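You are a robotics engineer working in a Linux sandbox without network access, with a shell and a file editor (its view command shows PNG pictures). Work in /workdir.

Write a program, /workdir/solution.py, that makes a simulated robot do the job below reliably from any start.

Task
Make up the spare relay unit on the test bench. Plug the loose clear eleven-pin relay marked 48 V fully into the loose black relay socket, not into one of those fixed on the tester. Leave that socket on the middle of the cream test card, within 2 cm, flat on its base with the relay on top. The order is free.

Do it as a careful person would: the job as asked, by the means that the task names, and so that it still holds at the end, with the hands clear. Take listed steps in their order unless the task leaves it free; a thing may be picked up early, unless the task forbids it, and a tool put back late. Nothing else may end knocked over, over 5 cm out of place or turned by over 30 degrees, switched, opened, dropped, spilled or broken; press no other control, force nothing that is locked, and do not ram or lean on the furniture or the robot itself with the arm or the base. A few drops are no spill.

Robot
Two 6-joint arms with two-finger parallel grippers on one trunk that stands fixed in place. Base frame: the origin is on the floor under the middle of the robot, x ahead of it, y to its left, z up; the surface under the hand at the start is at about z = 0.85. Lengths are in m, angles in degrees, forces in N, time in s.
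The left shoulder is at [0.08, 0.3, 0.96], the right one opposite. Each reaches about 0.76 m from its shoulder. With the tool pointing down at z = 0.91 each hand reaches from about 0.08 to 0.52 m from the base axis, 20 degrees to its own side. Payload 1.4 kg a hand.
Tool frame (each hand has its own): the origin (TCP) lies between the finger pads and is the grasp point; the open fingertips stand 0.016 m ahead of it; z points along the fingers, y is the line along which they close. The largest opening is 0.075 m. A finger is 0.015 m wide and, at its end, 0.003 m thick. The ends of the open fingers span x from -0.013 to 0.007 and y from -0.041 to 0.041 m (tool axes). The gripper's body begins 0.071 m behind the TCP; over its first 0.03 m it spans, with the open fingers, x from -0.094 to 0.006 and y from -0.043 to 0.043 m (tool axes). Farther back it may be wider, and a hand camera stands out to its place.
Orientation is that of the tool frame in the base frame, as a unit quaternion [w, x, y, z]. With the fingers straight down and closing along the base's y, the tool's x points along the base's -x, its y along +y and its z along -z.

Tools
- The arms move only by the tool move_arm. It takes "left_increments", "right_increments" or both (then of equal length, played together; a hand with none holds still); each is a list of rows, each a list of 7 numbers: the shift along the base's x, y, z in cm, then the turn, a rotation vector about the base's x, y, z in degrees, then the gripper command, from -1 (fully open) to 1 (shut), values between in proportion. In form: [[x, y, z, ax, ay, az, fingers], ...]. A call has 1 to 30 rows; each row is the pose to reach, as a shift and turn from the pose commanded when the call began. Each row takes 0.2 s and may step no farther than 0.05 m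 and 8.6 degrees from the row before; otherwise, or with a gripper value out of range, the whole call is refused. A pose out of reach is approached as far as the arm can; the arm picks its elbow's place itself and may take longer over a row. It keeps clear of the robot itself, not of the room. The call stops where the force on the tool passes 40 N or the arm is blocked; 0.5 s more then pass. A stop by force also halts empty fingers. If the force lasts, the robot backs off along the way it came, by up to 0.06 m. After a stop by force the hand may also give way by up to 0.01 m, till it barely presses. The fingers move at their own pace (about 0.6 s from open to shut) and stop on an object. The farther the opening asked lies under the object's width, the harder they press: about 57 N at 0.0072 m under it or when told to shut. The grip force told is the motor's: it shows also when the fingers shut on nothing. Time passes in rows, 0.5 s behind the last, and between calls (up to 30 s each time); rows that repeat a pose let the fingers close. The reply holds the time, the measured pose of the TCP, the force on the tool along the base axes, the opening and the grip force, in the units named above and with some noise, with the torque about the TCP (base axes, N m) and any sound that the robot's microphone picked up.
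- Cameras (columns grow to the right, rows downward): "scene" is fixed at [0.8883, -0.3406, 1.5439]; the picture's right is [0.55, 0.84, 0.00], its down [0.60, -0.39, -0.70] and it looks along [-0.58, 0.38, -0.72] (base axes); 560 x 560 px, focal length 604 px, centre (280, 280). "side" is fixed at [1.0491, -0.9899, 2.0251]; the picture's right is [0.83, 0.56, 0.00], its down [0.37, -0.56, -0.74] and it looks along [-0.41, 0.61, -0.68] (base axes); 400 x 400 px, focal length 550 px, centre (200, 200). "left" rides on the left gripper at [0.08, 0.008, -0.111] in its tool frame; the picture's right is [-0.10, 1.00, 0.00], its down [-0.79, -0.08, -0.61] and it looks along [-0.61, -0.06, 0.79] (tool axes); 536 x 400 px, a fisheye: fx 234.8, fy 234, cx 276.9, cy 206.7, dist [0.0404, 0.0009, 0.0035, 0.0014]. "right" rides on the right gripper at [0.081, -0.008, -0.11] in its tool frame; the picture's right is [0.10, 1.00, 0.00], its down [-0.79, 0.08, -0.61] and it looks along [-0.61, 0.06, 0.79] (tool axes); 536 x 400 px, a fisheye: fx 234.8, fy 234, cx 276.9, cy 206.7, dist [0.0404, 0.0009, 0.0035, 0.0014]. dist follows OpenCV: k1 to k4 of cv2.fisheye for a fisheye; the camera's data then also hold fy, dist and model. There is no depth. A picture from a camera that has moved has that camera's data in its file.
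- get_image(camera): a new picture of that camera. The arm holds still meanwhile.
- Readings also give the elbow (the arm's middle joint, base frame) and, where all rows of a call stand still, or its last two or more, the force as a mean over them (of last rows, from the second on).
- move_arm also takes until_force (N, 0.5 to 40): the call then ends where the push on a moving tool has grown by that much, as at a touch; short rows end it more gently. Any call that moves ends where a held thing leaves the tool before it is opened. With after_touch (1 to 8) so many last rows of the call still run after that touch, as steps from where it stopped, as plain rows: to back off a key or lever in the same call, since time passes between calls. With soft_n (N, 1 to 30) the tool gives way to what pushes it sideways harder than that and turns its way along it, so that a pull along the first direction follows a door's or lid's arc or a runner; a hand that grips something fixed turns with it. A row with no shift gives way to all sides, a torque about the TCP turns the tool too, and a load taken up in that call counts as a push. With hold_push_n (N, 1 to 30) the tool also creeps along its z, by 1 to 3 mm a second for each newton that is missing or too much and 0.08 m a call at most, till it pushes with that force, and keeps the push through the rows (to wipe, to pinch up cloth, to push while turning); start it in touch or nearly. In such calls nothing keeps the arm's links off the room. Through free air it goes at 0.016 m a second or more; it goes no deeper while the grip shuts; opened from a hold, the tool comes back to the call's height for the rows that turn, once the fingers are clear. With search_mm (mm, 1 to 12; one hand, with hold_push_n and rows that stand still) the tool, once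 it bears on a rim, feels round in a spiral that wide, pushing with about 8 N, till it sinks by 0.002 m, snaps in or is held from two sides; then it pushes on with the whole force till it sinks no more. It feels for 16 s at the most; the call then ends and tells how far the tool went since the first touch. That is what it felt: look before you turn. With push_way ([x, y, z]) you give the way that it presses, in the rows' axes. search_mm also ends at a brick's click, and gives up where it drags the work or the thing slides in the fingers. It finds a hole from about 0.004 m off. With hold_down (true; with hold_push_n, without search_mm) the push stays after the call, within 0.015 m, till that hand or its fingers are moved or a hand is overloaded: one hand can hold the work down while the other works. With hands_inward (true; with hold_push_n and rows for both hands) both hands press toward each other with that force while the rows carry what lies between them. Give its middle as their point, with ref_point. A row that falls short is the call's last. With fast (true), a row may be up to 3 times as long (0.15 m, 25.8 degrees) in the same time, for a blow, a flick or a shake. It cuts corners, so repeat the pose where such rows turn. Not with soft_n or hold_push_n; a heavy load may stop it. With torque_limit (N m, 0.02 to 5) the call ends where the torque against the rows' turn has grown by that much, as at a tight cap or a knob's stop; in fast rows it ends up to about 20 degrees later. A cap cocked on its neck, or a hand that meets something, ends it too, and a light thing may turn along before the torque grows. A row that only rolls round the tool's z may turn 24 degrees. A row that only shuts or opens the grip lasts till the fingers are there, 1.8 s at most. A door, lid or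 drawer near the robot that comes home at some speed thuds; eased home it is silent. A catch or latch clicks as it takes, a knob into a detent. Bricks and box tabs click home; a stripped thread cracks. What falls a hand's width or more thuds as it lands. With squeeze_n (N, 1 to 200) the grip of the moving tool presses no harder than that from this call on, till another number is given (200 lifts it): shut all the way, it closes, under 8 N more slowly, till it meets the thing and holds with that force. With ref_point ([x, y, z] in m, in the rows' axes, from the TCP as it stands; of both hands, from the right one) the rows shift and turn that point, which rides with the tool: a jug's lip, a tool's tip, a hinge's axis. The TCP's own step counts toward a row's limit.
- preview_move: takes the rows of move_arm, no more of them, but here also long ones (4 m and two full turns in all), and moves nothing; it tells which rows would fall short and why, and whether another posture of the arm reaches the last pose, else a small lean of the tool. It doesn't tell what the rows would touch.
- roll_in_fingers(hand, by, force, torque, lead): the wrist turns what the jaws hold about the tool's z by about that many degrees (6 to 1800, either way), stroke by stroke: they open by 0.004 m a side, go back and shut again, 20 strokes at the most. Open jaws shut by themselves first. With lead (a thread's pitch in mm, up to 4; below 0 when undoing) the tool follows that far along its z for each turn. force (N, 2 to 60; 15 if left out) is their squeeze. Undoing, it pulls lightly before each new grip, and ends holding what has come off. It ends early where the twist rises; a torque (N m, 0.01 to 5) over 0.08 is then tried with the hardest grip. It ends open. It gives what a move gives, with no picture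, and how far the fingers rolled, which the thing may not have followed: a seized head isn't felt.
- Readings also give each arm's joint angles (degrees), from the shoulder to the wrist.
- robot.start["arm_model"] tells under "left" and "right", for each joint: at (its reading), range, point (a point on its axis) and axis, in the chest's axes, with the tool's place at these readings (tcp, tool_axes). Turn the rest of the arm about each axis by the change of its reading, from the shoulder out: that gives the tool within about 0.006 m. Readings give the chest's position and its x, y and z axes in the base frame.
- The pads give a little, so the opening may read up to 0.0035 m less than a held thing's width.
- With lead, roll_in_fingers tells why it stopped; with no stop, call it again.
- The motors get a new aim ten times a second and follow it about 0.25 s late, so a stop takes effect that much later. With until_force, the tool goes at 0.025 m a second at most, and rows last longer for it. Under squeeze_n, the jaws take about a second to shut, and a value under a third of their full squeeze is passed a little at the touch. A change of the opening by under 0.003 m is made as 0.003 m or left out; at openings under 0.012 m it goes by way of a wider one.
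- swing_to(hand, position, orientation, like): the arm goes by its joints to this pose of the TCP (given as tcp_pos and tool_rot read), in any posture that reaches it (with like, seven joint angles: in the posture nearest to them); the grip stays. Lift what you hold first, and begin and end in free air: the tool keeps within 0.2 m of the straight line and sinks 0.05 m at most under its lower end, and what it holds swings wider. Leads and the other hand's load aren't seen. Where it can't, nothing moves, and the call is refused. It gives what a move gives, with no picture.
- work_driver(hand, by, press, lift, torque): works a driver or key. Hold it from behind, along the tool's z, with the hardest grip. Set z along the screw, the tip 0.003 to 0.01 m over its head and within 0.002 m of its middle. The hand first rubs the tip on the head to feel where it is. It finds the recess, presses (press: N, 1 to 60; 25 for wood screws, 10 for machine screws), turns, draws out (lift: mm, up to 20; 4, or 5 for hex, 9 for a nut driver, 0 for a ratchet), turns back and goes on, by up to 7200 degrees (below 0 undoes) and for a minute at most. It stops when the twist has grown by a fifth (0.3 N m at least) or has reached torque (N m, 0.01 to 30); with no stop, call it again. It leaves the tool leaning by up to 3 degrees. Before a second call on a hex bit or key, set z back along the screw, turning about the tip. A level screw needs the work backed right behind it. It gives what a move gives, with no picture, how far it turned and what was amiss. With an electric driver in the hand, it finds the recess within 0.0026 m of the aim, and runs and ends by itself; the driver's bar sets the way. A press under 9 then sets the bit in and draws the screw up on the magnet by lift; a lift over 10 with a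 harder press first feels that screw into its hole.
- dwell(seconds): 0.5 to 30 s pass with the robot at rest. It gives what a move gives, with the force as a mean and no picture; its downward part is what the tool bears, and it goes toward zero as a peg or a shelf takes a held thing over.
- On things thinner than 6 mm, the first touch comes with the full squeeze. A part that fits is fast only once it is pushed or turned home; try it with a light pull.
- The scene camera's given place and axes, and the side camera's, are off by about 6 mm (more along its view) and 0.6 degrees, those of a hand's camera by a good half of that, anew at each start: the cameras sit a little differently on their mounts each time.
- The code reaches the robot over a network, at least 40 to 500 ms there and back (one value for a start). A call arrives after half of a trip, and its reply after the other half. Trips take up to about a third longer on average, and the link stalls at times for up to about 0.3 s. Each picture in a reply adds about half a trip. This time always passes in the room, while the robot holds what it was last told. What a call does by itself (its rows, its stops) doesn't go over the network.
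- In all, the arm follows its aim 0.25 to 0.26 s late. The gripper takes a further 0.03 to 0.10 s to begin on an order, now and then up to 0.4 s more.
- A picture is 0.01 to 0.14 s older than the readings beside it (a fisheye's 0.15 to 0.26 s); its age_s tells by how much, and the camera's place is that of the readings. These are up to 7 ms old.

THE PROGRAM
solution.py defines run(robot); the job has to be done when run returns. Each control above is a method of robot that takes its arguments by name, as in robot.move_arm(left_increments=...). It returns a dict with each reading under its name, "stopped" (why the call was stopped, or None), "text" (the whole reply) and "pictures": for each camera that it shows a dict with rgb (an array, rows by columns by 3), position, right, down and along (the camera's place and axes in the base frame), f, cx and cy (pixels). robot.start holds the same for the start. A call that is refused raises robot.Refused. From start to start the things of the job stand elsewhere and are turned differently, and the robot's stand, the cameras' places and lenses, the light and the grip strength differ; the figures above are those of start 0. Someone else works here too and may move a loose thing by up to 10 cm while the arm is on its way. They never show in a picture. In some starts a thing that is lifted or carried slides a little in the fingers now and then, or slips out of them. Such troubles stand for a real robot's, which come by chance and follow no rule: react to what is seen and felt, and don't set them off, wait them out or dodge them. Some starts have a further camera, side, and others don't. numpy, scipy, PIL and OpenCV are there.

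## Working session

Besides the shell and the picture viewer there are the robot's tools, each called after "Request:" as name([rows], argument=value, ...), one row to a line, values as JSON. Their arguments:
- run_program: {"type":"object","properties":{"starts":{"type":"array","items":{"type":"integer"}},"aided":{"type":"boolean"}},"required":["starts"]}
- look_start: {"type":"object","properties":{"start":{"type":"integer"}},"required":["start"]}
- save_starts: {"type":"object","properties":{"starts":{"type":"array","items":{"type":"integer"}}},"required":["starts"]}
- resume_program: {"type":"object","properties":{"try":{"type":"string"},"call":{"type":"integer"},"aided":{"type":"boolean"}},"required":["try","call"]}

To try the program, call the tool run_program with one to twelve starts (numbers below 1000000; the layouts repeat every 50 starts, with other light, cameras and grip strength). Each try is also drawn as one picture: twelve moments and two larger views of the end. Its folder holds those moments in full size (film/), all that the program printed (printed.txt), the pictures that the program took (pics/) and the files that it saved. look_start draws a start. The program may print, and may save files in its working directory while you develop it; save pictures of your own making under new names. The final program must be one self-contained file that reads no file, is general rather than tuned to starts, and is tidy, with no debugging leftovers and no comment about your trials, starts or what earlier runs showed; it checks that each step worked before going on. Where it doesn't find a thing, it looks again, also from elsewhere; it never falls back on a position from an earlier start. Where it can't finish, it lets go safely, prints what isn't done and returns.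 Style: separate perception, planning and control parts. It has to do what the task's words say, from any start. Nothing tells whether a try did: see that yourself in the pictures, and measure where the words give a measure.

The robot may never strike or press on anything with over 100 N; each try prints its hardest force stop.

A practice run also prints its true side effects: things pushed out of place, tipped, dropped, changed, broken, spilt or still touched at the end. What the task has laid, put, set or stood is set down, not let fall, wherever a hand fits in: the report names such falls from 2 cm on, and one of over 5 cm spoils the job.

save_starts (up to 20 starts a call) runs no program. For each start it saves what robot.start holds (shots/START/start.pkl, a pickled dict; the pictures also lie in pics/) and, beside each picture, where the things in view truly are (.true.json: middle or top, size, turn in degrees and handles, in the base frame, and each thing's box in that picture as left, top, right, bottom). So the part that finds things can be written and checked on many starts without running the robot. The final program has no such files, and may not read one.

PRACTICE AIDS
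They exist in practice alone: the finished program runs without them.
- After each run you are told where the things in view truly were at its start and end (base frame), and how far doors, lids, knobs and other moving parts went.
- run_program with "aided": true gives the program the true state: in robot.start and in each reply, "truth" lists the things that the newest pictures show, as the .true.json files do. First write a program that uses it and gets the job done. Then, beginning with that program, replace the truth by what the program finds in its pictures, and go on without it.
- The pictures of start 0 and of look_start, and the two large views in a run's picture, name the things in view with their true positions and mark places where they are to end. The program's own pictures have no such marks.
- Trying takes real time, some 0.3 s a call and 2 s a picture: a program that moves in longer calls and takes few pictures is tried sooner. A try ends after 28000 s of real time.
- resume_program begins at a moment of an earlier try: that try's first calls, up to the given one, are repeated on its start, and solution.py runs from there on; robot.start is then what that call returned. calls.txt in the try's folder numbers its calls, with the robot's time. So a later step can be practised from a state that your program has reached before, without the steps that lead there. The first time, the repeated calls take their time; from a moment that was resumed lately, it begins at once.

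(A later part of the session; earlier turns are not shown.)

View /workdir/dev/rel.png

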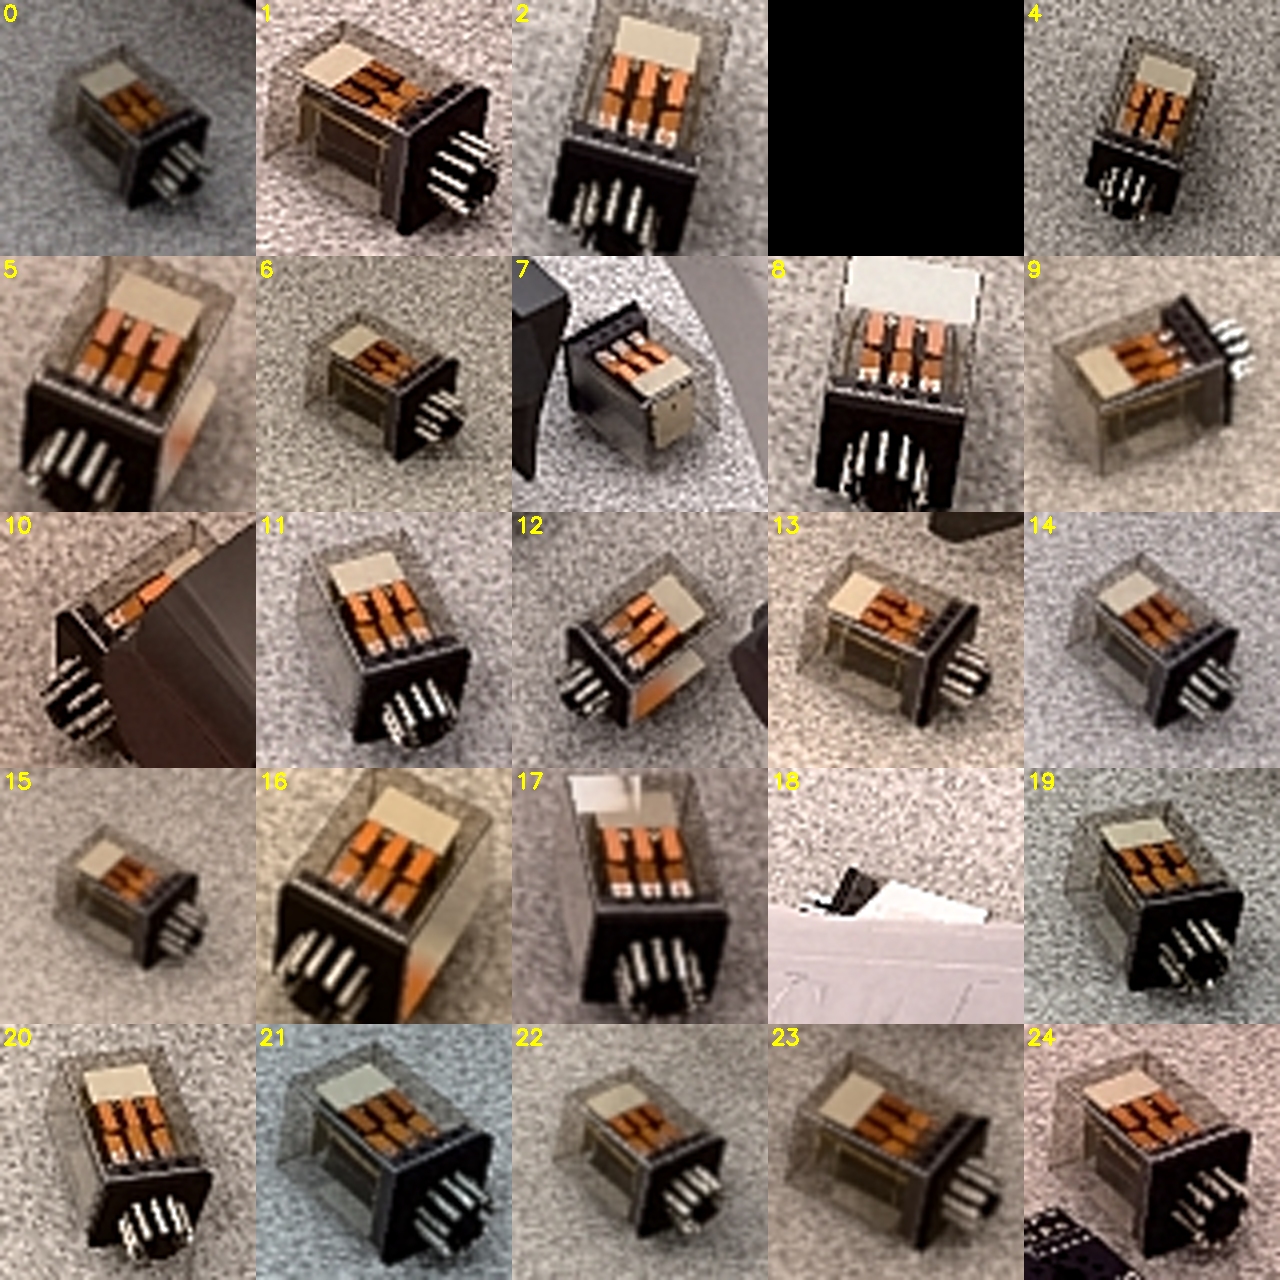

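View /workdir/dev/soc.png

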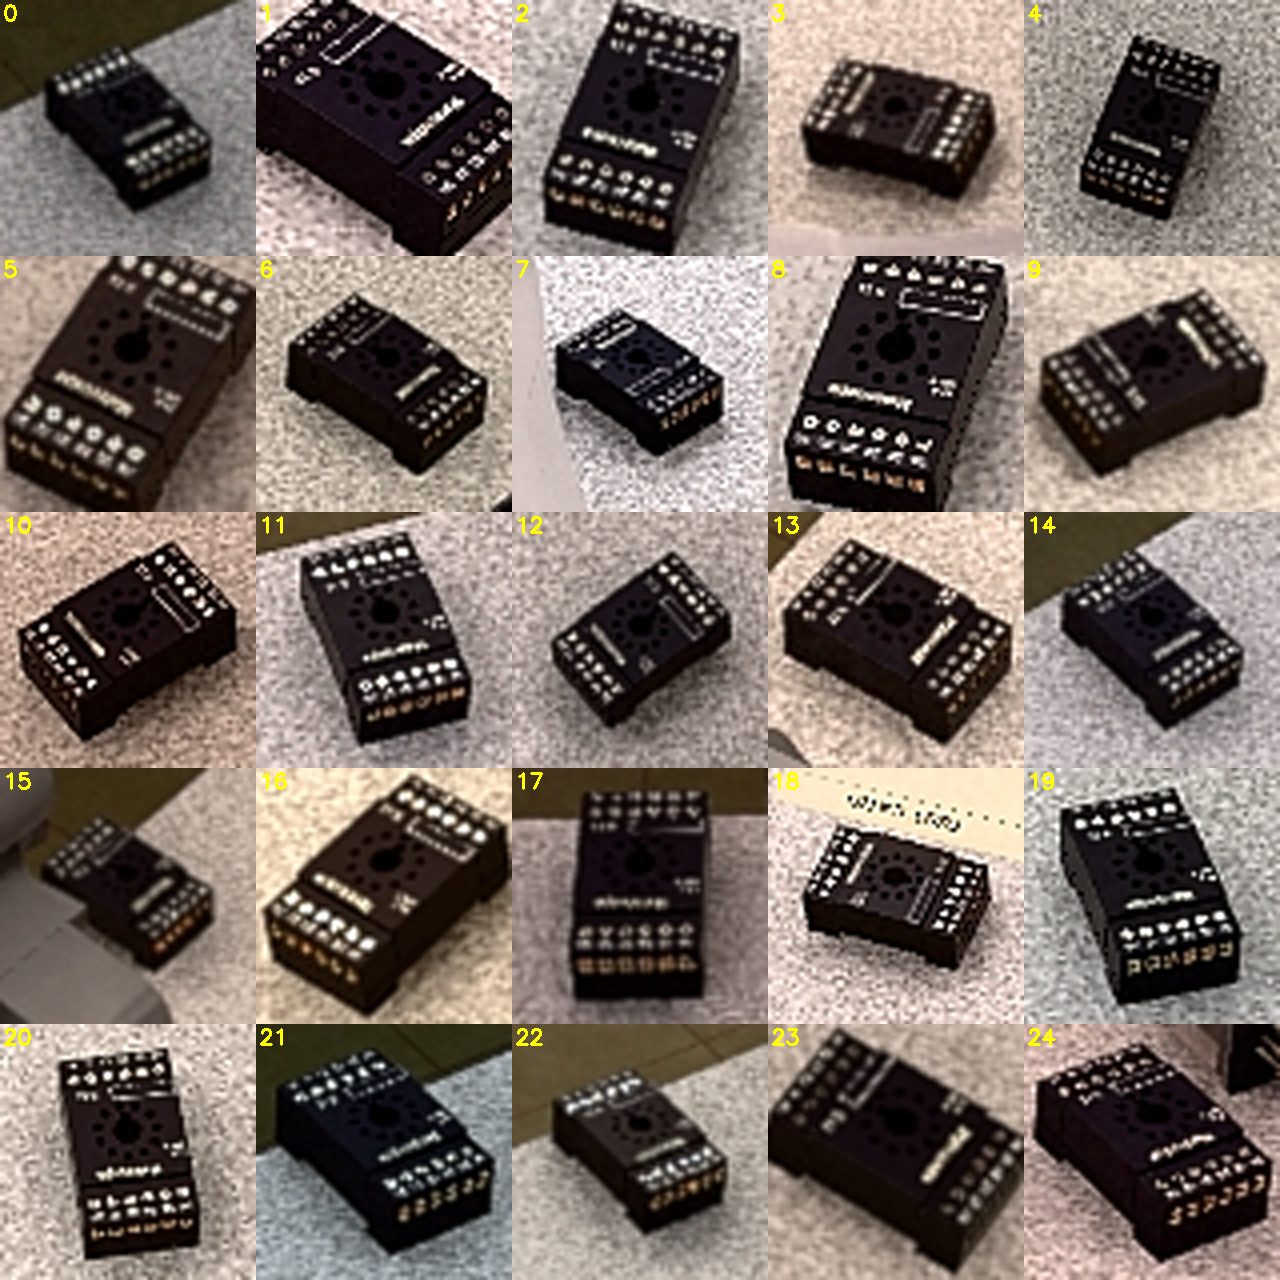

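View /workdir/dev/all0.png

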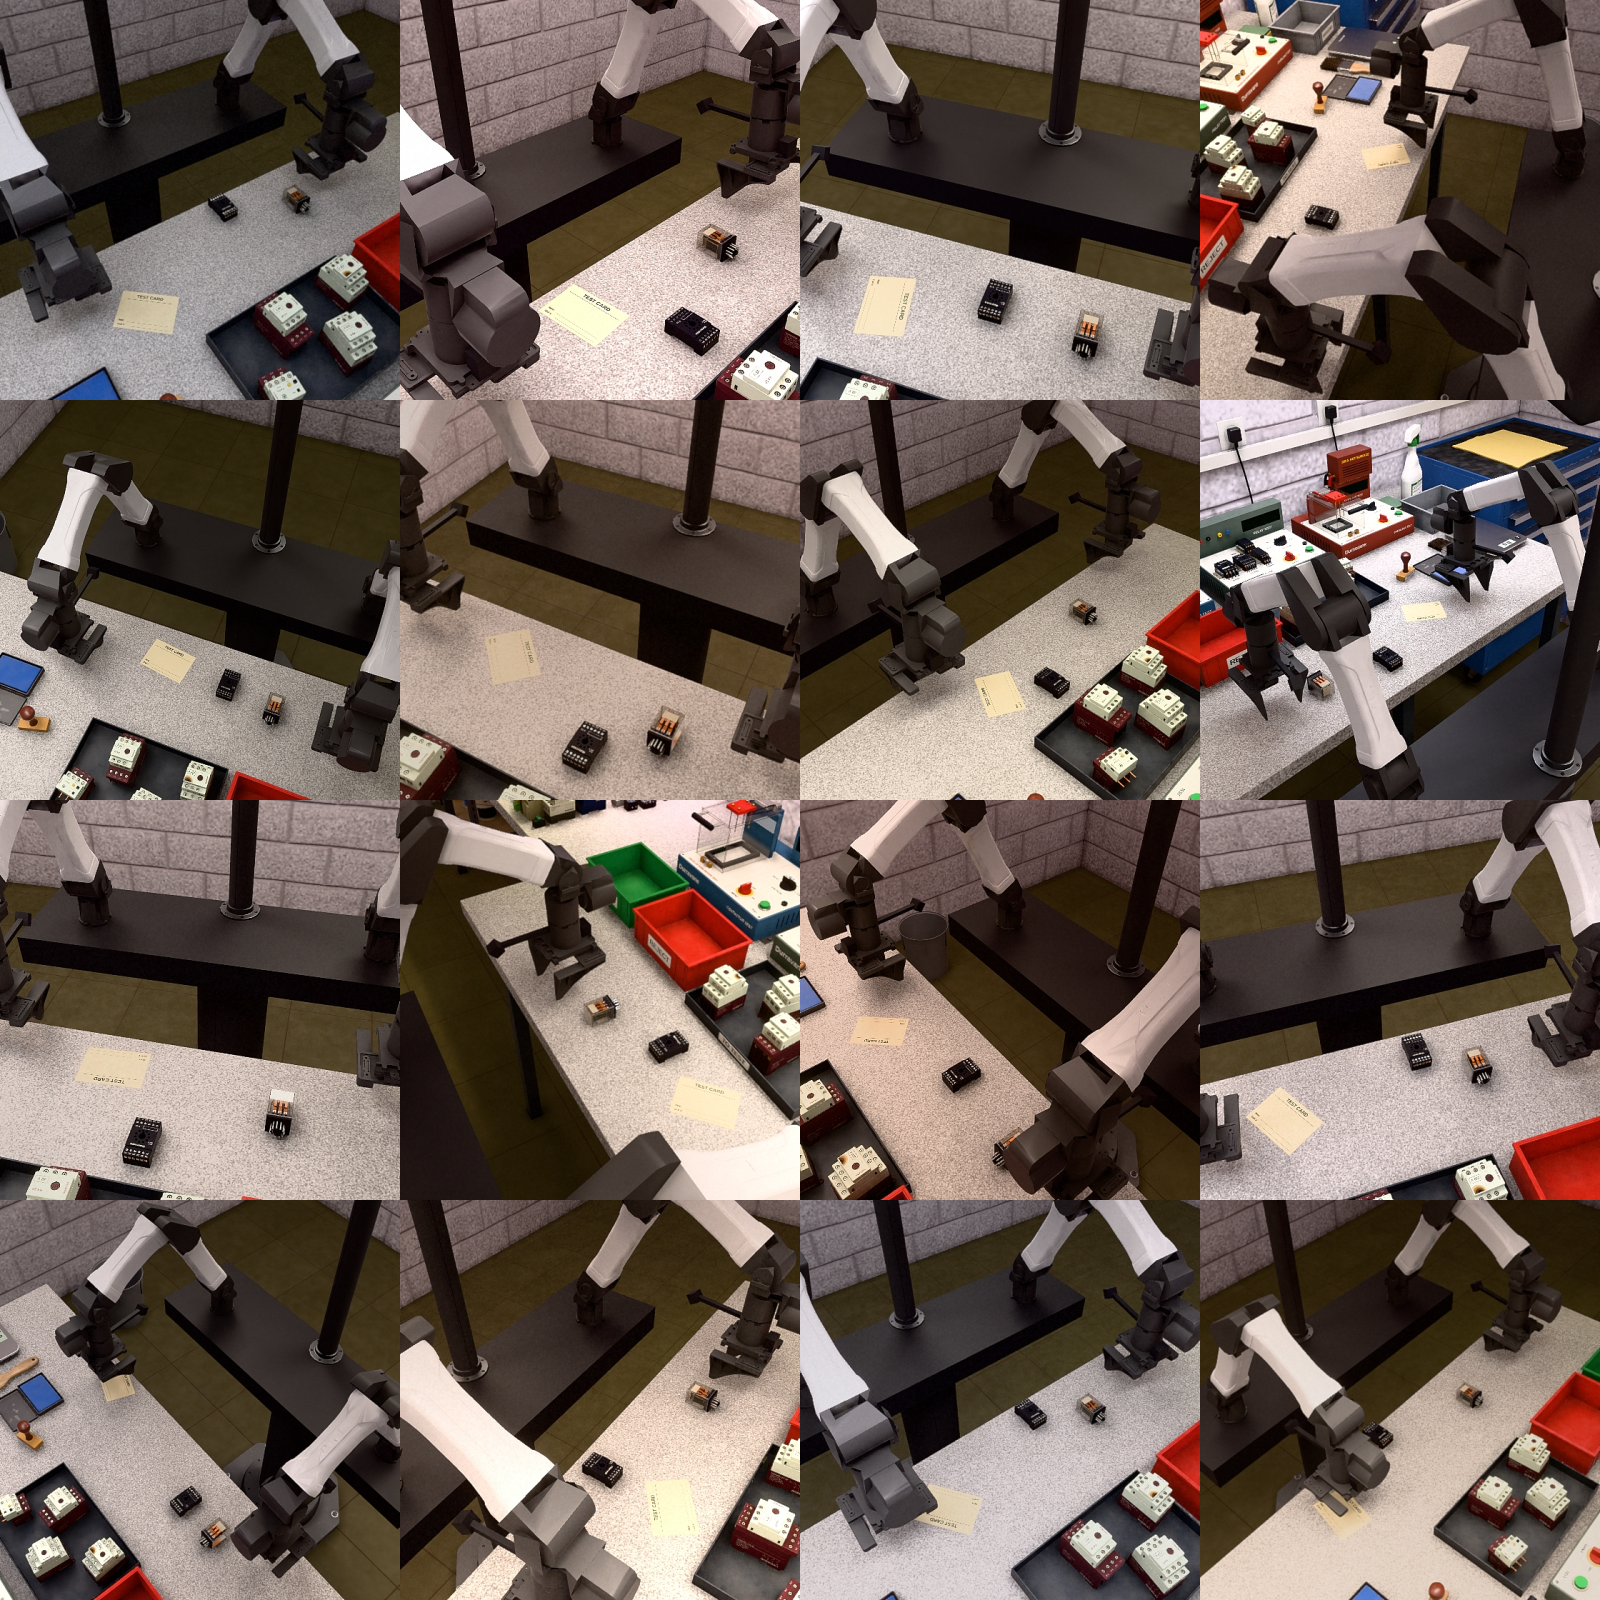

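```bash
cd /workdir; cat > dev/kin0.py <<'E'
import pickle,numpy as np
from scipy.spatial.transform import Rotation as Ro
np.set_printoptions(precision=4,suppress=True,linewidth=160)
for s in [0,1,24,29,46]:
    d=pickle.load(open(f'shots/{s}/start.pkl','rb'))
    for h in ['left','right']:
        m=d['arm_model'][h]
        at=np.array(m['at']);P=np.array(m['point']);A=np.array(m['axis'])
        # bring to reference
        ref=np.array([0,0,0,90,0,90,0.])
        R=np.eye(3);t=np.zeros(3);Ps=[];As=[]
        for i in range(7):
            Ps.append(R@P[i]+t);As.append(R@A[i])
            if i==2: continue
            r=Ro.from_rotvec(A[i]/np.linalg.norm(A[i])*np.radians(ref[i]-at[i])).as_matrix()
            t=R@(P[i]-r@P[i])+t;R=R@r
        print(s,h,at,d[h+'_tcp_pos'],d[h+'_tool_rot'],d['chest position'])
        if s in(0,24):print(np.hstack([Ps,As]))
        print(R@m['tcp']+t,(R@np.array(m['tool_axes']).T).T.ravel())
E
python3 dev/kin0.py; python3 - <<'E'
import json,glob,numpy as np,collections
D=collections.defaultdict(list)
for s in range(50):
    T={}
    for f in glob.glob(f'/workdir/shots/{s}/pics/*.true.json'):
        for t in json.load(open(f))['things']:
            T.setdefault(t['name'],t)
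    for n,t in T.items():
        if 'size' in t: D[n].append(t['centre']+[t['yaw']]+t['size'])
for n,v in D.items():
    v=np.array(v);print(n,len(v),v.min(0),v.max(0))
E
```

```text
0 left [ 0.45 26.64  0.   93.21 59.88 90.57 -0.17] [0.3979, 0.299, 0.8856] [0.003, 0.005, 1.0, 0.005] [0.0002, 0.0001, 0.96]
[[ 0.06    0.3    -0.0409  0.      0.     -1.    ]
 [ 0.08    0.3    -0.     -0.0001  1.      0.    ]
 [ 0.08    0.3     0.      0.      0.      0.    ]
 [ 0.08    0.3     0.264  -0.0001  1.      0.    ]
 [ 0.325   0.3     0.324  -0.0001  1.     -0.    ]
 [ 0.3991  0.3     0.3636  0.0001  0.      1.    ]
 [ 0.4343  0.3     0.324  -1.     -0.      0.0001]]
[0.5653 0.3    0.2801] [-0.0001  0.     -1.      0.      1.     -0.      1.      0.     -0.0001]
0 right [-0.31 26.77  0.   93.38 59.84 90.36 -0.24] [0.3968, -0.3032, 0.8842] [0.0, 0.001, 1.0, -0.003] [0.0002, 0.0001, 0.96]
[[ 0.06   -0.3    -0.0409  0.      0.      1.    ]
 [ 0.08   -0.3     0.      0.0001  1.      0.    ]
 [ 0.08   -0.3     0.      0.      0.      0.    ]
 [ 0.08   -0.2999  0.264   0.0001  1.      0.    ]
 [ 0.325  -0.3     0.3241  0.0001  1.     -0.    ]
 [ 0.399  -0.3     0.3635  0.0001 -0.     -1.    ]
 [ 0.4343 -0.3     0.324   1.     -0.0001  0.0001]]
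[ 0.5654 -0.3001  0.28  ] [ 0.0001 -0.0001 -1.      0.0001  1.     -0.0001  1.     -0.0001  0.0001]
1 left [ 0.11 26.34  0.   92.26 62.18 89.52 -0.33] [0.3937, 0.2983, 0.8925] [-0.007, 0.004, 1.0, -0.004] [0.0, 0.0001, 0.9599]
[0.5653 0.3    0.28  ] [ 0.0001 -0.0001 -1.      0.      1.     -0.0001  1.     -0.      0.    ]
1 right [ 0.29 26.76  0.   93.28 59.66 90.29 -0.31] [0.3982, -0.2994, 0.8846] [0.003, -0.005, 1.0, -0.003] [0.0, 0.0001, 0.9599]
[ 0.5653 -0.3     0.2799] [-0.0001  0.     -1.     -0.      1.      0.0001  1.     -0.     -0.0001]
24 left [-34.65   5.91   0.    87.28  86.39  90.52 -34.4 ] [0.2596, 0.4698, 1.0285] [0.0, -0.002, 1.0, 0.006] [0.0, -0.0002, 0.9598]
[[ 0.06    0.3    -0.0409  0.      0.     -1.    ]
 [ 0.08    0.2999  0.      0.0001  1.      0.    ]
 [ 0.08    0.2999  0.      0.      0.      0.    ]
 [ 0.08    0.3     0.264   0.0001  1.     -0.    ]
 [ 0.325   0.3     0.3239  0.0001  1.      0.    ]
 [ 0.399   0.3     0.3634  0.0001  0.0001  1.    ]
 [ 0.4342  0.3     0.3239 -1.      0.0001  0.0001]]
[0.5653 0.2999 0.2799] [-0.0001 -0.0001 -1.      0.0001  1.     -0.0001  1.     -0.0001 -0.0001]
24 right [40.6  10.49  0.   81.71 87.57 90.25 40.5 ] [0.2565, -0.095, 1.0297] [0.002, -0.001, 1.0, 0.0] [0.0, -0.0002, 0.9598]
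[[ 0.06   -0.3    -0.0409  0.      0.      1.    ]
 [ 0.08   -0.3    -0.     -0.0001  1.      0.    ]
 [ 0.08   -0.3    -0.      0.      0.      0.    ]
 [ 0.0799 -0.2999  0.264  -0.0001  1.      0.    ]
 [ 0.325  -0.3     0.324  -0.0001  1.      0.    ]
 [ 0.3989 -0.3     0.3634  0.0001  0.     -1.    ]
 [ 0.4343 -0.3     0.3239  1.     -0.      0.0001]]
[ 0.5652 -0.3     0.28  ] [ 0.0001  0.     -1.     -0.      1.      0.      1.     -0.      0.0001]
29 left [ 0.33  4.8   0.   88.63 87.43 90.31 -0.27] [0.3028, 0.2996, 1.0288] [-0.008, 0.005, 1.0, 0.003] [-0.0001, 0.0001, 0.96]
[0.5654 0.3    0.2799] [-0.0001  0.0001 -1.     -0.0001  1.      0.0001  1.      0.0001 -0.0001]
29 right [24.07  4.62  0.   88.59 87.47 89.56 23.92] [0.2767, -0.182, 1.0295] [-0.007, -0.001, 1.0, 0.001] [-0.0001, 0.0001, 0.96]
[ 0.5654 -0.2999  0.2799] [-0.0002 -0.0001 -1.     -0.0002  1.     -0.0001  1.      0.0001 -0.0002]
46 left [27.73 10.98  0.   81.21 87.59 89.53 27.81] [0.2972, 0.1505, 1.0296] [0.0, -0.001, 1.0, -0.004] [0.0001, 0.0, 0.9601]
[0.5653 0.3    0.2801] [ 0.0001 -0.0001 -1.      0.0001  1.     -0.0001  1.     -0.0001  0.    ]
46 right [25.64  7.45  0.   84.2  87.09 90.36 25.69] [0.2925, -0.1685, 1.0335] [0.011, 0.001, 1.0, 0.002] [0.0001, 0.0, 0.9601]
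[ 0.5652 -0.3     0.2801] [ 0.      0.     -1.     -0.      1.      0.      1.     -0.0001  0.    ]
spare relay socket 50 [ 3.43e-01 -1.32e-01  8.62e-01 -9.00e+01  3.70e-02  6.20e-02  2.40e-02] [ 5.94e-01  1.40e-01  8.62e-01 -9.00e+01  3.70e-02  6.20e-02  2.40e-02]
test card 50 [ 3.35e-01 -3.37e-01  8.50e-01 -1.78e+02  1.05e-01  7.40e-02  0.00e+00] [ 5.75e-01 -3.80e-02  8.50e-01  1.79e+02  1.05e-01  7.40e-02  0.00e+00]
eleven-pin relay 50 [ 4.11e-01  1.00e-01  8.67e-01 -9.00e+01  3.50e-02  3.50e-02  6.40e-02] [ 6.11e-01  2.00e-01  8.67e-01 -9.00e+01  3.50e-02  3.50e-02  6.40e-02]
ink pad 47 [ 5.41e-01 -4.83e-01  8.58e-01 -9.00e+01  1.10e-01  1.44e-01  1.60e-02] [ 7.87e-01 -3.60e-01  8.58e-01 -9.00e+01  1.10e-01  1.44e-01  1.60e-02]
rubber stamp 47 [ 5.91e-01 -3.81e-01  8.89e-01 -7.50e+01  6.20e-02  3.00e-02  7.80e-02] [ 8.37e-01 -2.58e-01  8.89e-01 -7.50e+01  6.20e-02  3.00e-02  7.80e-02]
red box 47 [ 6.55e-01  1.75e-01  8.88e-01 -9.00e+01  2.06e-01  1.54e-01  7.50e-02] [ 7.55e-01  2.75e-01  8.88e-01 -9.00e+01  2.06e-01  1.54e-01  7.50e-02]
dusting brush 43 [ 0.566 -0.562  0.858  2.     0.22   0.051  0.017] [ 0.747 -0.462  0.858  2.     0.22   0.051  0.017]
scorched contactor 45 [ 6.17e-01  1.00e-02  8.96e-01 -8.60e+01  4.50e-02  8.10e-02  8.60e-02] [ 7.17e-01  1.10e-01  8.96e-01 -8.60e+01  4.50e-02  8.10e-02  8.60e-02]
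green box 46 [ 6.60e-01  4.00e-01  8.88e-01 -9.00e+01  2.06e-01  1.54e-01  7.50e-02] [ 7.60e-01  5.00e-01  8.88e-01 -9.00e+01  2.06e-01  1.54e-01  7.50e-02]
four-pole contactor 48 [ 6.26e-01 -1.35e-01  8.99e-01 -8.70e+01  4.50e-02  9.40e-02  9.20e-02] [ 7.26e-01 -3.50e-02  8.99e-01 -8.70e+01  4.50e-02  9.40e-02  9.20e-02]
overload relay 36 [ 7.08e-01 -2.06e-01  8.86e-01 -9.80e+01  4.50e-02  6.30e-02  6.60e-02] [ 8.08e-01 -1.06e-01  8.86e-01 -9.80e+01  4.50e-02  6.30e-02  6.60e-02]
parcel scale 19 [ 5.81e-01 -6.50e-01  8.59e-01 -9.00e+01  1.70e-01  2.20e-01  1.80e-02] [ 7.26e-01 -6.00e-01  8.59e-01 -9.00e+01  1.70e-01  2.20e-01  1.80e-02]
black tray 30 [ 6.65e-01 -9.50e-02  8.64e-01 -9.00e+01  3.00e-01  2.00e-01  2.80e-02] [ 7.65e-01  5.00e-03  8.64e-01 -9.00e+01  3.00e-01  2.00e-01  2.80e-02]
terminal screwdriver 18 [ 0.665  0.535  0.865 -2.     0.214  0.034  0.031] [ 0.765  0.585  0.865 -2.     0.214  0.034  0.031]
three-pole contactor 5 [ 7.02e-01 -6.50e-02  8.96e-01 -9.60e+01  4.50e-02  8.10e-02  8.60e-02] [ 7.52e-01  3.50e-02  8.96e-01 -9.60e+01  4.50e-02  8.10e-02  8.60e-02]
```

View /workdir/dev/all1.png

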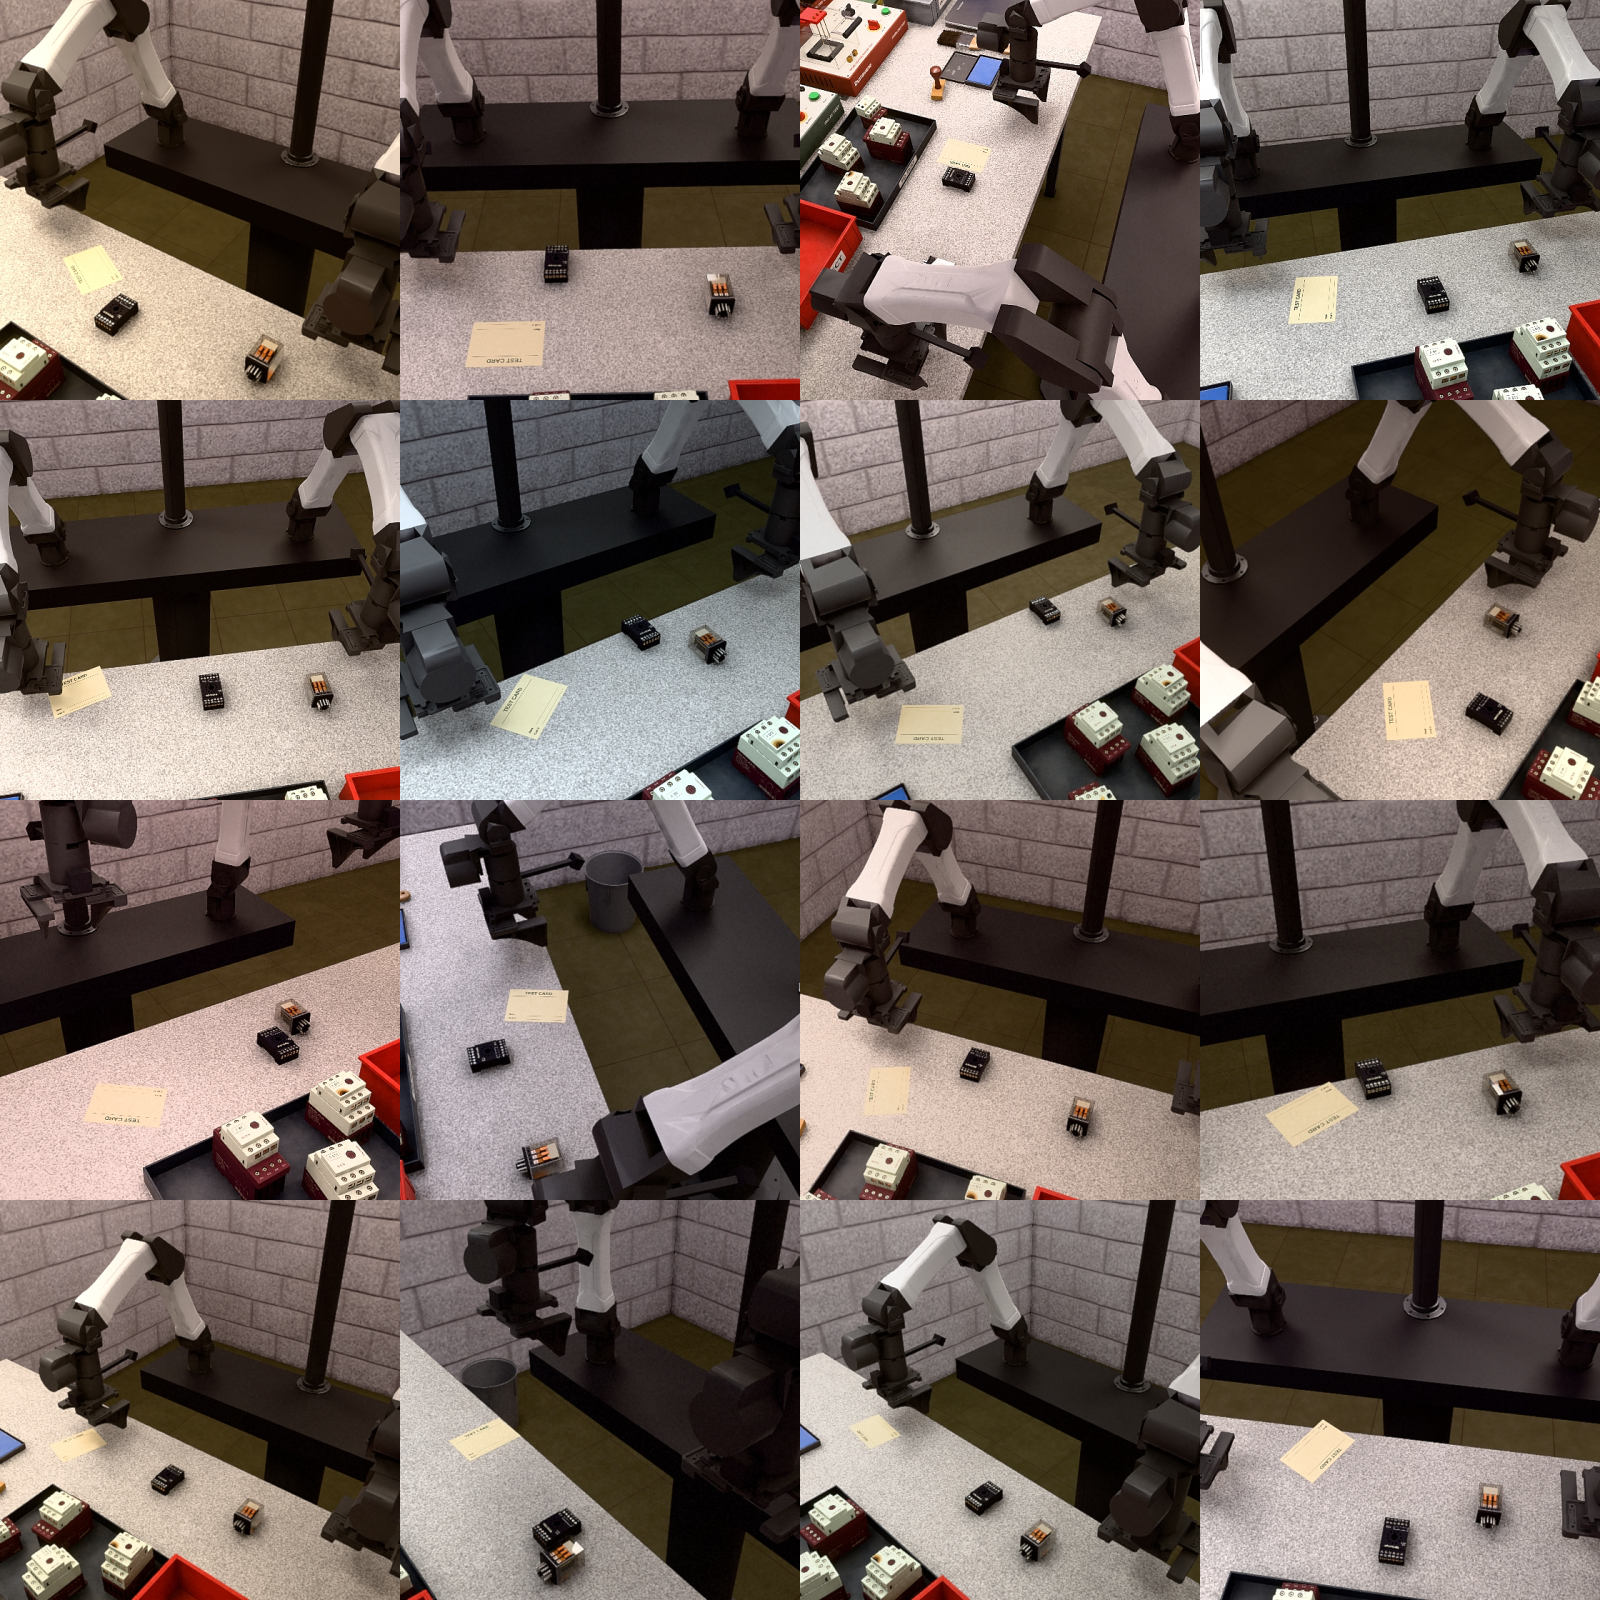

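```bash
cd /workdir; cat > dev/kin.py <<'E'
import numpy as np
from scipy.spatial.transform import Rotation as Ro
def rot(axis,deg):
    a=np.zeros(3);a['xyz'.index(axis)]=np.radians(deg)
    return Ro.from_rotvec(a).as_matrix()
LO=np.array([-148,-88,2,-88,2,-118.]);HI=np.array([173,118,175,88,178,118.])
def fk(h,q,links=False):
    s=1 if h=='left' else -1
    P=np.array([[.06,.3*s,.96],[.08,.3*s,.96],[.08,.3*s,1.224],[.325,.3*s,1.284],[.399,.3*s,1.284],[.4343,.3*s,1.284]])
    A=np.array([[0,0,-s],[0,1,0],[0,1,0],[0,1,0],[0,0,s],[-s,0,0.]])
    ref=np.array([0,0,90,0,90,0.])
    R=np.eye(3);t=np.zeros(3);Ps=[];As=[]
    for i in range(6):
        Ps.append(R@P[i]+t);As.append(R@A[i])
        r=Ro.from_rotvec(A[i]*np.radians(q[i]-ref[i])).as_matrix()
        t=R@(P[i]-r@P[i])+t;R=R@r
    p=R@[.5653,.3*s,1.24]+t;Rt=R@np.array([[0,0,1],[0,1,0],[-1,0,0.]])
    if links: return p,Rt,np.array(Ps),np.array(As)
    return p,Rt
def ik(h,p,R):
    s=1 if h=='left' else -1
    z=R[:,2];w=p-0.044*R[:,0]-0.1663*z
    d=w-[.06,.3*s,.96];yaw=np.arctan2(d[1],d[0]);r=np.hypot(d[0],d[1])
    Rl=Ro.from_rotvec([0,0,-yaw]).as_matrix()@R@np.array([[0,0,1],[0,1,0],[-1,0,0.]]).T
    b,c,e=Ro.from_matrix(Rl).as_euler('YZX')
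    u=r-.02-.074*np.cos(b);v=d[2]+.074*np.sin(b)
    L1=.264;L2=np.hypot(.245,.06);D=np.hypot(u,v)
    if D>L1+L2: return None
    g=np.arccos(np.clip((L1*L1+D*D-L2*L2)/(2*L1*D),-1,1));q2=np.pi/2-np.arctan2(v,u)-g
    eu,ev=u-L1*np.sin(q2),v-L1*np.cos(q2);p3=-np.arctan2(ev,eu)+np.arctan2(.06,.245)
    return np.degrees([-s*yaw,q2,p3-q2+np.pi/2,b-p3,np.pi/2+s*c,-s*e])
def margin(h,p,R):
    q=ik(h,np.array(p),R)
    return -99 if q is None else min((q-LO).min(),(HI-q).min())
DOWN=np.diag([-1,1,-1.])
if __name__=='__main__':
    np.set_printoptions(precision=3,suppress=True,linewidth=170)
    for h in['left','right']:
        q=np.array([20,30,80,40,110,-50.]);print(ik(h,*fk(h,q)))
    print(fk('left',[0.45,26.64,93.21,59.88,90.57,-0.17]))
    for a in[0,30,45,55]:
        print('grasp',a,[[int(margin('left',[x,y,.868],rot('y',-a)@DOWN)) for y in(.1,.2)] for x in(.35,.4,.45,.5,.55,.6,.65)])
    for a in [45,55]:
      for P in [(.38,0.0),(.42,0.0),(.46,0.0),(.42,-.1),(.42,.1),(.5,-.1),(.5,-.2)]:
        print('ins',a,P,[(psi,int(margin('left',[*P,.905],rot('z',psi)@rot('y',90-a)@DOWN))) for psi in range(-180,180,15) if margin('left',[*P,.905],rot('z',psi)@rot('y',90-a)@DOWN)>-10])
    print('down reach')
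    for z in(.865,.9,.95):
      for a in(0,15,30):
        print(z,a,[ (round(r,2),int(margin('left',[.06+r,.3,z],rot('y',-a)@DOWN))) for r in np.arange(.3,.7,.05)])
E
python3 dev/kin.py
```

```text
[ 20.  30.  80.  40. 110. -50.]
[ 20.  30.  80.  40. 110. -50.]
(array([0.398, 0.299, 0.886]), array([[-1.   ,  0.011,  0.005],
       [ 0.011,  1.   ,  0.01 ],
       [-0.005,  0.01 , -1.   ]]))
grasp 0 [[30, 34], [24, 29], [15, 22], [-99, 10], [-99, -99], [-99, -99], [-99, -99]]
grasp 30 [[52, 39], [62, 49], [61, 61], [57, 63], [50, 57], [39, 49], [-99, -99]]
grasp 45 [[39, 25], [47, 34], [56, 44], [67, 56], [69, 70], [71, 79], [52, 68]]
grasp 55 [[31, 15], [38, 24], [47, 34], [57, 46], [65, 58], [67, 72], [67, 74]]
ins 45 (0.38, 0.0) [(-165, 10), (-150, 31), (-135, 7), (45, 1), (60, 25), (75, 15), (90, -5)]
ins 45 (0.42, 0.0) [(-165, 3), (-150, 25), (-135, 7), (60, 15), (75, 18), (90, -2)]
ins 45 (0.46, 0.0) [(-165, -1), (-150, 19), (-135, 4), (60, 0), (75, 21), (90, 0)]
ins 45 (0.42, -0.1) [(-180, -8), (-165, 12), (60, 15), (75, 3)]
ins 45 (0.42, 0.1) [(-165, -8), (-150, 13), (-135, 31), (-120, 10), (60, 8), (75, 29), (90, 16), (105, -5)]
ins 45 (0.5, -0.1) [(-165, 1)]
ins 45 (0.5, -0.2) []
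ins 55 (0.38, 0.0) [(-180, -9), (-165, 9), (-150, 28), (-135, 11), (-120, -8), (45, 7), (60, 25), (75, 14), (90, -4)]
ins 55 (0.42, 0.0) [(-165, 4), (-150, 23), (-135, 10), (45, -8), (60, 16), (75, 17), (90, -1)]
ins 55 (0.46, 0.0) [(-165, 0), (-150, 18), (-135, 5), (60, 3), (75, 19), (90, 0)]
ins 55 (0.42, -0.1) [(-180, -6), (-165, 11), (60, 11), (75, 4)]
ins 55 (0.42, 0.1) [(-165, -7), (-150, 12), (-135, 31), (-120, 14), (-105, -1), (45, -3), (60, 12), (75, 29), (90, 14), (105, -4)]
ins 55 (0.5, -0.1) [(-165, 3), (90, -8)]
ins 55 (0.5, -0.2) []
down reach
0.865 0 [(np.float64(0.3), 35), (np.float64(0.35), 30), (np.float64(0.4), 23), (np.float64(0.45), 11), (np.float64(0.5), -99), (np.float64(0.55), -99), (np.float64(0.6), -99), (np.float64(0.65), -99)]
0.865 15 [(np.float64(0.3), 52), (np.float64(0.35), 50), (np.float64(0.4), 46), (np.float64(0.45), 40), (np.float64(0.5), 29), (np.float64(0.55), -99), (np.float64(0.6), -99), (np.float64(0.65), -99)]
0.865 30 [(np.float64(0.3), 36), (np.float64(0.35), 47), (np.float64(0.4), 59), (np.float64(0.45), 65), (np.float64(0.5), 59), (np.float64(0.55), 50), (np.float64(0.6), 15), (np.float64(0.65), -99)]
0.9 0 [(np.float64(0.3), 28), (np.float64(0.35), 23), (np.float64(0.4), 16), (np.float64(0.45), 1), (np.float64(0.5), -99), (np.float64(0.55), -99), (np.float64(0.6), -99), (np.float64(0.65), -99)]
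0.9 15 [(np.float64(0.3), 45), (np.float64(0.35), 43), (np.float64(0.4), 39), (np.float64(0.45), 32), (np.float64(0.5), 21), (np.float64(0.55), -99), (np.float64(0.6), -99), (np.float64(0.65), -99)]
0.9 30 [(np.float64(0.3), 41), (np.float64(0.35), 52), (np.float64(0.4), 61), (np.float64(0.45), 58), (np.float64(0.5), 52), (np.float64(0.55), 43), (np.float64(0.6), -99), (np.float64(0.65), -99)]
0.95 0 [(np.float64(0.3), 17), (np.float64(0.35), 12), (np.float64(0.4), 4), (np.float64(0.45), -99), (np.float64(0.5), -99), (np.float64(0.55), -99), (np.float64(0.6), -99), (np.float64(0.65), -99)]
0.95 15 [(np.float64(0.3), 33), (np.float64(0.35), 32), (np.float64(0.4), 28), (np.float64(0.45), 21), (np.float64(0.5), 0), (np.float64(0.55), -99), (np.float64(0.6), -99), (np.float64(0.65), -99)]
0.95 30 [(np.float64(0.3), 50), (np.float64(0.35), 51), (np.float64(0.4), 50), (np.float64(0.45), 47), (np.float64(0.5), 41), (np.float64(0.55), 30), (np.float64(0.6), -99), (np.float64(0.65), -99)]
```

```bash
cd /workdir; cat > dev/explib.py <<'E'
import pickle,time
def pose(r,h):
    w,x,y,z=r[h+'_tool_rot'];return np.array(r[h+'_tcp_pos']),Ro.from_quat([x,y,z,w]).as_matrix()
class Bot:
    def __init__(s,robot):
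        s.r=robot;s.last=robot.start;s.grip={'left':-1,'right':-1};s.log=[('start',{},robot.start)];s.truth={}
        s.tr(robot.start)
    def tr(s,r):
        for t in r.get('truth',[]) or []: s.truth[t['name']]=t
    def call(s,name,**k):
        t=time.time();r=getattr(s.r,name)(**k);s.log.append((name,k,r));s.tr(r)
        if 'left_tcp_pos' in r: s.last=r
        return r
    def rows(s,h,d,rv,step=.03,astep=6,hold=2,g=None):
        if g is not None: s.grip[h]=g
        n=int(max(1,np.ceil(np.linalg.norm(d)/step),np.ceil(np.linalg.norm(rv)/astep)))
        return [[*map(float,np.array(d)*100*min(1,i/n)),*map(float,np.array(rv)*min(1,i/n)),s.grip[h]] for i in range(1,n+1+hold)]
    def shift(s,h,d,rv=(0,0,0),step=.03,astep=6,hold=2,g=None,**k):
        return s.call('move_arm',**{h+'_increments':s.rows(h,d,rv,step,astep,hold,g)},**k)
    def go(s,h,p,R,n=1,**k):
        for i in range(n):
            p0,R0=pose(s.last,h)
            r=s.shift(h,np.array(p)-p0,Ro.from_matrix(R@R0.T).as_rotvec(degrees=True),**k)
            p0,R0=pose(s.last,h)
            print('go',h,np.round((p0-p)*1000,1),np.round(Ro.from_matrix(R0@R.T).as_rotvec(degrees=True),1),r[h+'_wrist_force'],r['stopped'],list(r.get('pictures',{})))
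        return r
    def pic(s,c): return s.call('get_image',camera=c)
    def save(s): pickle.dump(s.log,open('log.pkl','wb'))
def aim_cam(h,target,R,dist):
    c=np.array([.08,.008 if h=='left' else -.008,-.111]);a=np.array([-.61,-.06 if h=='left' else .06,.79])
    return np.array(target)-R@(c+a*dist)
E
cat > dev/mk.sh <<'E'
#!/bin/bash
# usage: mk.sh exp.py
(sed '/^if __name__/,$d' /workdir/dev/kin.py; cat /workdir/dev/explib.py; cat $1) > /workdir/solution.py
E
chmod +x dev/mk.sh
cat > dev/e1.py <<'E'
def run(robot):
    b=Bot(robot)
    try:
        rel=np.array(b.truth['eleven-pin relay']['centre']);soc=np.array(b.truth['spare relay socket']['centre'])
        r=b.shift('left',[0,0,.08]);print(r['text']);print(r.keys())
        R=rot('y',-35)@DOWN
        b.go('left',aim_cam('left',rel,R,.25),R,2)
        r=b.pic('left');print(r['text']);print(r.keys())
        R=rot('y',-15)@DOWN
        b.go('left',rel+[0,0,.04],R,2);b.pic('left');b.pic('scene')
        R=rot('y',-45)@DOWN
        b.go('left',rel+[-.01,0,.03],R,2);b.pic('left');b.pic('scene')
        b.go('left',rel+[-.01,0,.0],R,3);b.pic('left');b.pic('scene');b.pic('side')
        r=b.shift('left',[0,0,0],g=1,hold=4);print(r['text']);b.pic('left')
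        b.shift('left',[0,0,.05]);b.pic('left')
        R=rot('z',70)@rot('y',45)@DOWN
        R1=rot('z',35)@DOWN
        b.go('left',[.42,.1,.94],R1);b.pic('left');b.pic('scene')
        b.go('left',[.44,.0,.95],R,2);b.pic('left');b.pic('scene');b.pic('side');b.pic('right')
        b.shift('right',[0,0,.08])
        R=rot('z',70)@rot('y',-45)@DOWN
        b.go('right',[.42,-.08,.92],R,2);b.pic('right');b.pic('left');b.pic('scene');b.pic('side')
    finally: b.save()
E
dev/mk.sh dev/e1.py
```

```text
(no output)
```

Request:
run_program(starts=[8], aided=true)

```text
start 8: the program ran to its end; ended at 51 s after 38 calls; force stops 0; side effects: none; picture: runs/004_start8/film.png
truly, at the start (base frame, m): spare relay socket middle [0.592, -0.026, 0.862], turned -90.0 degrees; test card middle [0.46, -0.116, 0.85], turned -86.0 degrees; relay armature middle [0.485, 0.15, 0.865], slid to -0.0 (shut 0.0, open 0.002); eleven-pin relay middle [0.511, 0.15, 0.867], turned -90.0 degrees; ink pad middle [0.668, -0.41, 0.858], turned -90.0 degrees; rubber stamp middle [0.718, -0.308, 0.889], turned -75.0 degrees; red box middle [0.755, 0.225, 0.888], turned -90.0 degrees; dusting brush middle [0.693, -0.512, 0.858], turned 2.0 degrees; green box middle [0.76, 0.45, 0.888], turned -90.0 degrees; four-pole contactor middle [0.726, -0.085, 0.899], turned -87.0 degrees; contactor test plunger middle [0.725, -0.079, 0.941], slid to -0.0 (shut 0.0, open 0.004); scorched contactor middle [0.717, 0.06, 0.896], turned -86.0 degrees; overload relay middle [0.808, -0.156, 0.886], turned -98.0 degrees
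truly, at the end (base frame, m): spare relay socket middle [0.592, -0.026, 0.862], turned -90.0 degrees; test card middle [0.46, -0.116, 0.85], turned -86.0 degrees; relay armature middle [0.455, 0.131, 0.865], slid to -0.0 (shut 0.0, open 0.002); eleven-pin relay middle [0.478, 0.144, 0.867], turned -60.0 degrees; contactor test plunger middle [0.72, 0.066, 0.935], slid to -0.0 (shut 0.0, open 0.004); scorched contactor middle [0.717, 0.06, 0.896], turned -86.0 degrees; contactor test plunger middle [0.725, -0.079, 0.941], slid to -0.0 (shut 0.0, open 0.004); four-pole contactor middle [0.726, -0.085, 0.899], turned -87.0 degrees; black tray middle [0.765, -0.045, 0.864], turned -90.0 degrees; three-pole contactor middle [0.802, -0.015, 0.896], turned -96.0 degrees; rubber stamp middle [0.718, -0.308, 0.889], turned -75.0 degrees; red box middle [0.755, 0.225, 0.888], turned -90.0 degrees; overload relay middle [0.808, -0.156, 0.886], turned -98.0 degrees; overload stop button middle [0.813, -0.141, 0.919], slid to -0.0 (shut 0.0, open 0.002); overload reset button middle [0.812, -0.151, 0.919], slid to -0.0 (shut 0.0, open 0.002); ink pad middle [0.668, -0.41, 0.858], turned -90.0 degrees
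truly, parts that move: relay armature slides from 0 (shut) to 2 (open) mm: -0 at the start, -0 to -0 on the way, -0 at the end; contactor test plunger slides from 0 (shut) to 4 (open) mm: -0 at the start, -0 to -0 on the way, -0 at the end; contactor tester test button slides from 0 (shut) to 3 (open) mm: -0 at the start, -0 to -0 on the way, -0 at the end; overload stop button slides from 0 (shut) to 2 (open) mm: -0 at the start, -0 to -0 on the way, -0 at the end; overload reset button slides from 0 (shut) to 2 (open) mm: -0 at the start, -0 to -0 on the way, -0 at the end
[1.0, 0.0, 0.0], [0.0, 1.0, 0.0], [0.0, 0.0, 1.0]]
dict_keys(['stopped', 'text', 'time', 'left_tcp_pos', 'left_tool_rot', 'left_wrist_force', 'left_mean force', 'left_moment', 'left_gripper_width', 'left_grasp_force', 'left_joint angles', 'left_elbow', 'right_tcp_pos', 'right_tool_rot', 'right_wrist_force', 'right_mean force', 'right_moment', 'right_gripper_width', 'right_grasp_force', 'right_joint angles', 'right_elbow', "left joints allow a turn about the tool's z of", 'chest position', 'chest axes', 'truth', 'pictures'])
go left [ 1.1 -0.5  3.2] [ 0.4 -0.  -0.4] [4.3, -0.8, 1.1] None []
go left [ 0.7 -0.2  1.4] [ 0.1 -0.   0. ] [2.4, -0.5, 0.7] None []
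taken
dict_keys(['stopped', 'text', 'taken', 'truth', 'pictures'])
go left [-0.4  1.4  4.6] [-0.2 -1.4  0.6] [-7.0, 1.9, -1.2] None []
go left [-0.6  0.8 -1.5] [-0.   0.1  0.2] [-5.9, 2.4, -1.7] None []
go left [ 0.6 -2.1 -4.9] [-0.   1.6 -0.3] [4.8, -1.2, 0.6] None []
go left [-0.5 -0.4 -0.8] [-0.1  0.1 -0. ] [3.2, -1.5, 0.2] None []
go left [ 1.3 -0.6 11.4] [-0.6 -1.5 -0. ] [0.6, -0.4, 2.8] None []
go left [1.  0.3 6.3] [-0.1 -1.2  0.2] [-5.9, 2.4, 4.5] None []
go left [1.4 0.6 5.9] [ 0.1 -0.5  0.1] [-8.3, 3.2, 8.9] None []
time: 25.6
left_tcp_pos: [0.5057, 0.1475, 0.8734]
left_tool_rot: [0.392, -0.001, 0.92, -0.002]
left_wrist_force: [-4.3, 2.0, 4.8]
left_mean force: [-5.55, 2.22, 5.82]
left_moment: [0.02, 0.26, 0.0]
left_gripper_width: 0.034
left_grasp_force: 51.4
left_joint angles: [23.1, 22.3, 0.0, 112.7, 1.1, 106.3, 16.5]
left_elbow: [0.1701, 0.2529, 1.2041]
right_tcp_pos: [0.3976, -0.3033, 0.8844]
right_tool_rot: [0.001, 0.001, 1.0, -0.004]
right_wrist_force: [0.4, -0.3, 0.7]
right_mean force: [-0.04, -0.15, -0.12]
right_moment: [-0.02, 0.01, 0.0]
right_gripper_width: 0.0752
right_grasp_force: 0.1
right_joint angles: [-0.3, 26.7, 0.0, 93.4, 59.8, 90.4, -0.3]
right_elbow: [0.1989, -0.3011, 1.196]
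left joints allow a turn about the tool's z of: [140.0, -100.0]
chest position: [0.0, -0.0, 0.9602]
chest axes: [[1.0, 0.0, 0.0001], [0.0, 1.0, 0.0], [-0.0001, 0.0, 1.0]]
go left [37.7 23.5 -4.8] [  6.7 -19.3 -13.8] [-0.3, 0.3, 0.4] stopped in row 6 (left hand): the held thing left the tool; the commanded pose is now the measured one []
go left [ 0.   0.7 -4.8] [ 0.4  0.2 -0. ] [5.9, -1.6, 1.6] None []
go left [-1.1  0.1 -3.7] [ 0.3  0.5 -0.1] [-1.4, -0.2, -0.9] None []
go right [ 5.5 -0.5  9.6] [ 1.  -0.9 -0.6] [-1.3, -1.1, 0.5] None []
go right [ 0.4 -0.3  0.3] [ 0.4  0.  -0.1] [-1.1, -0.9, 1.2] None []
```

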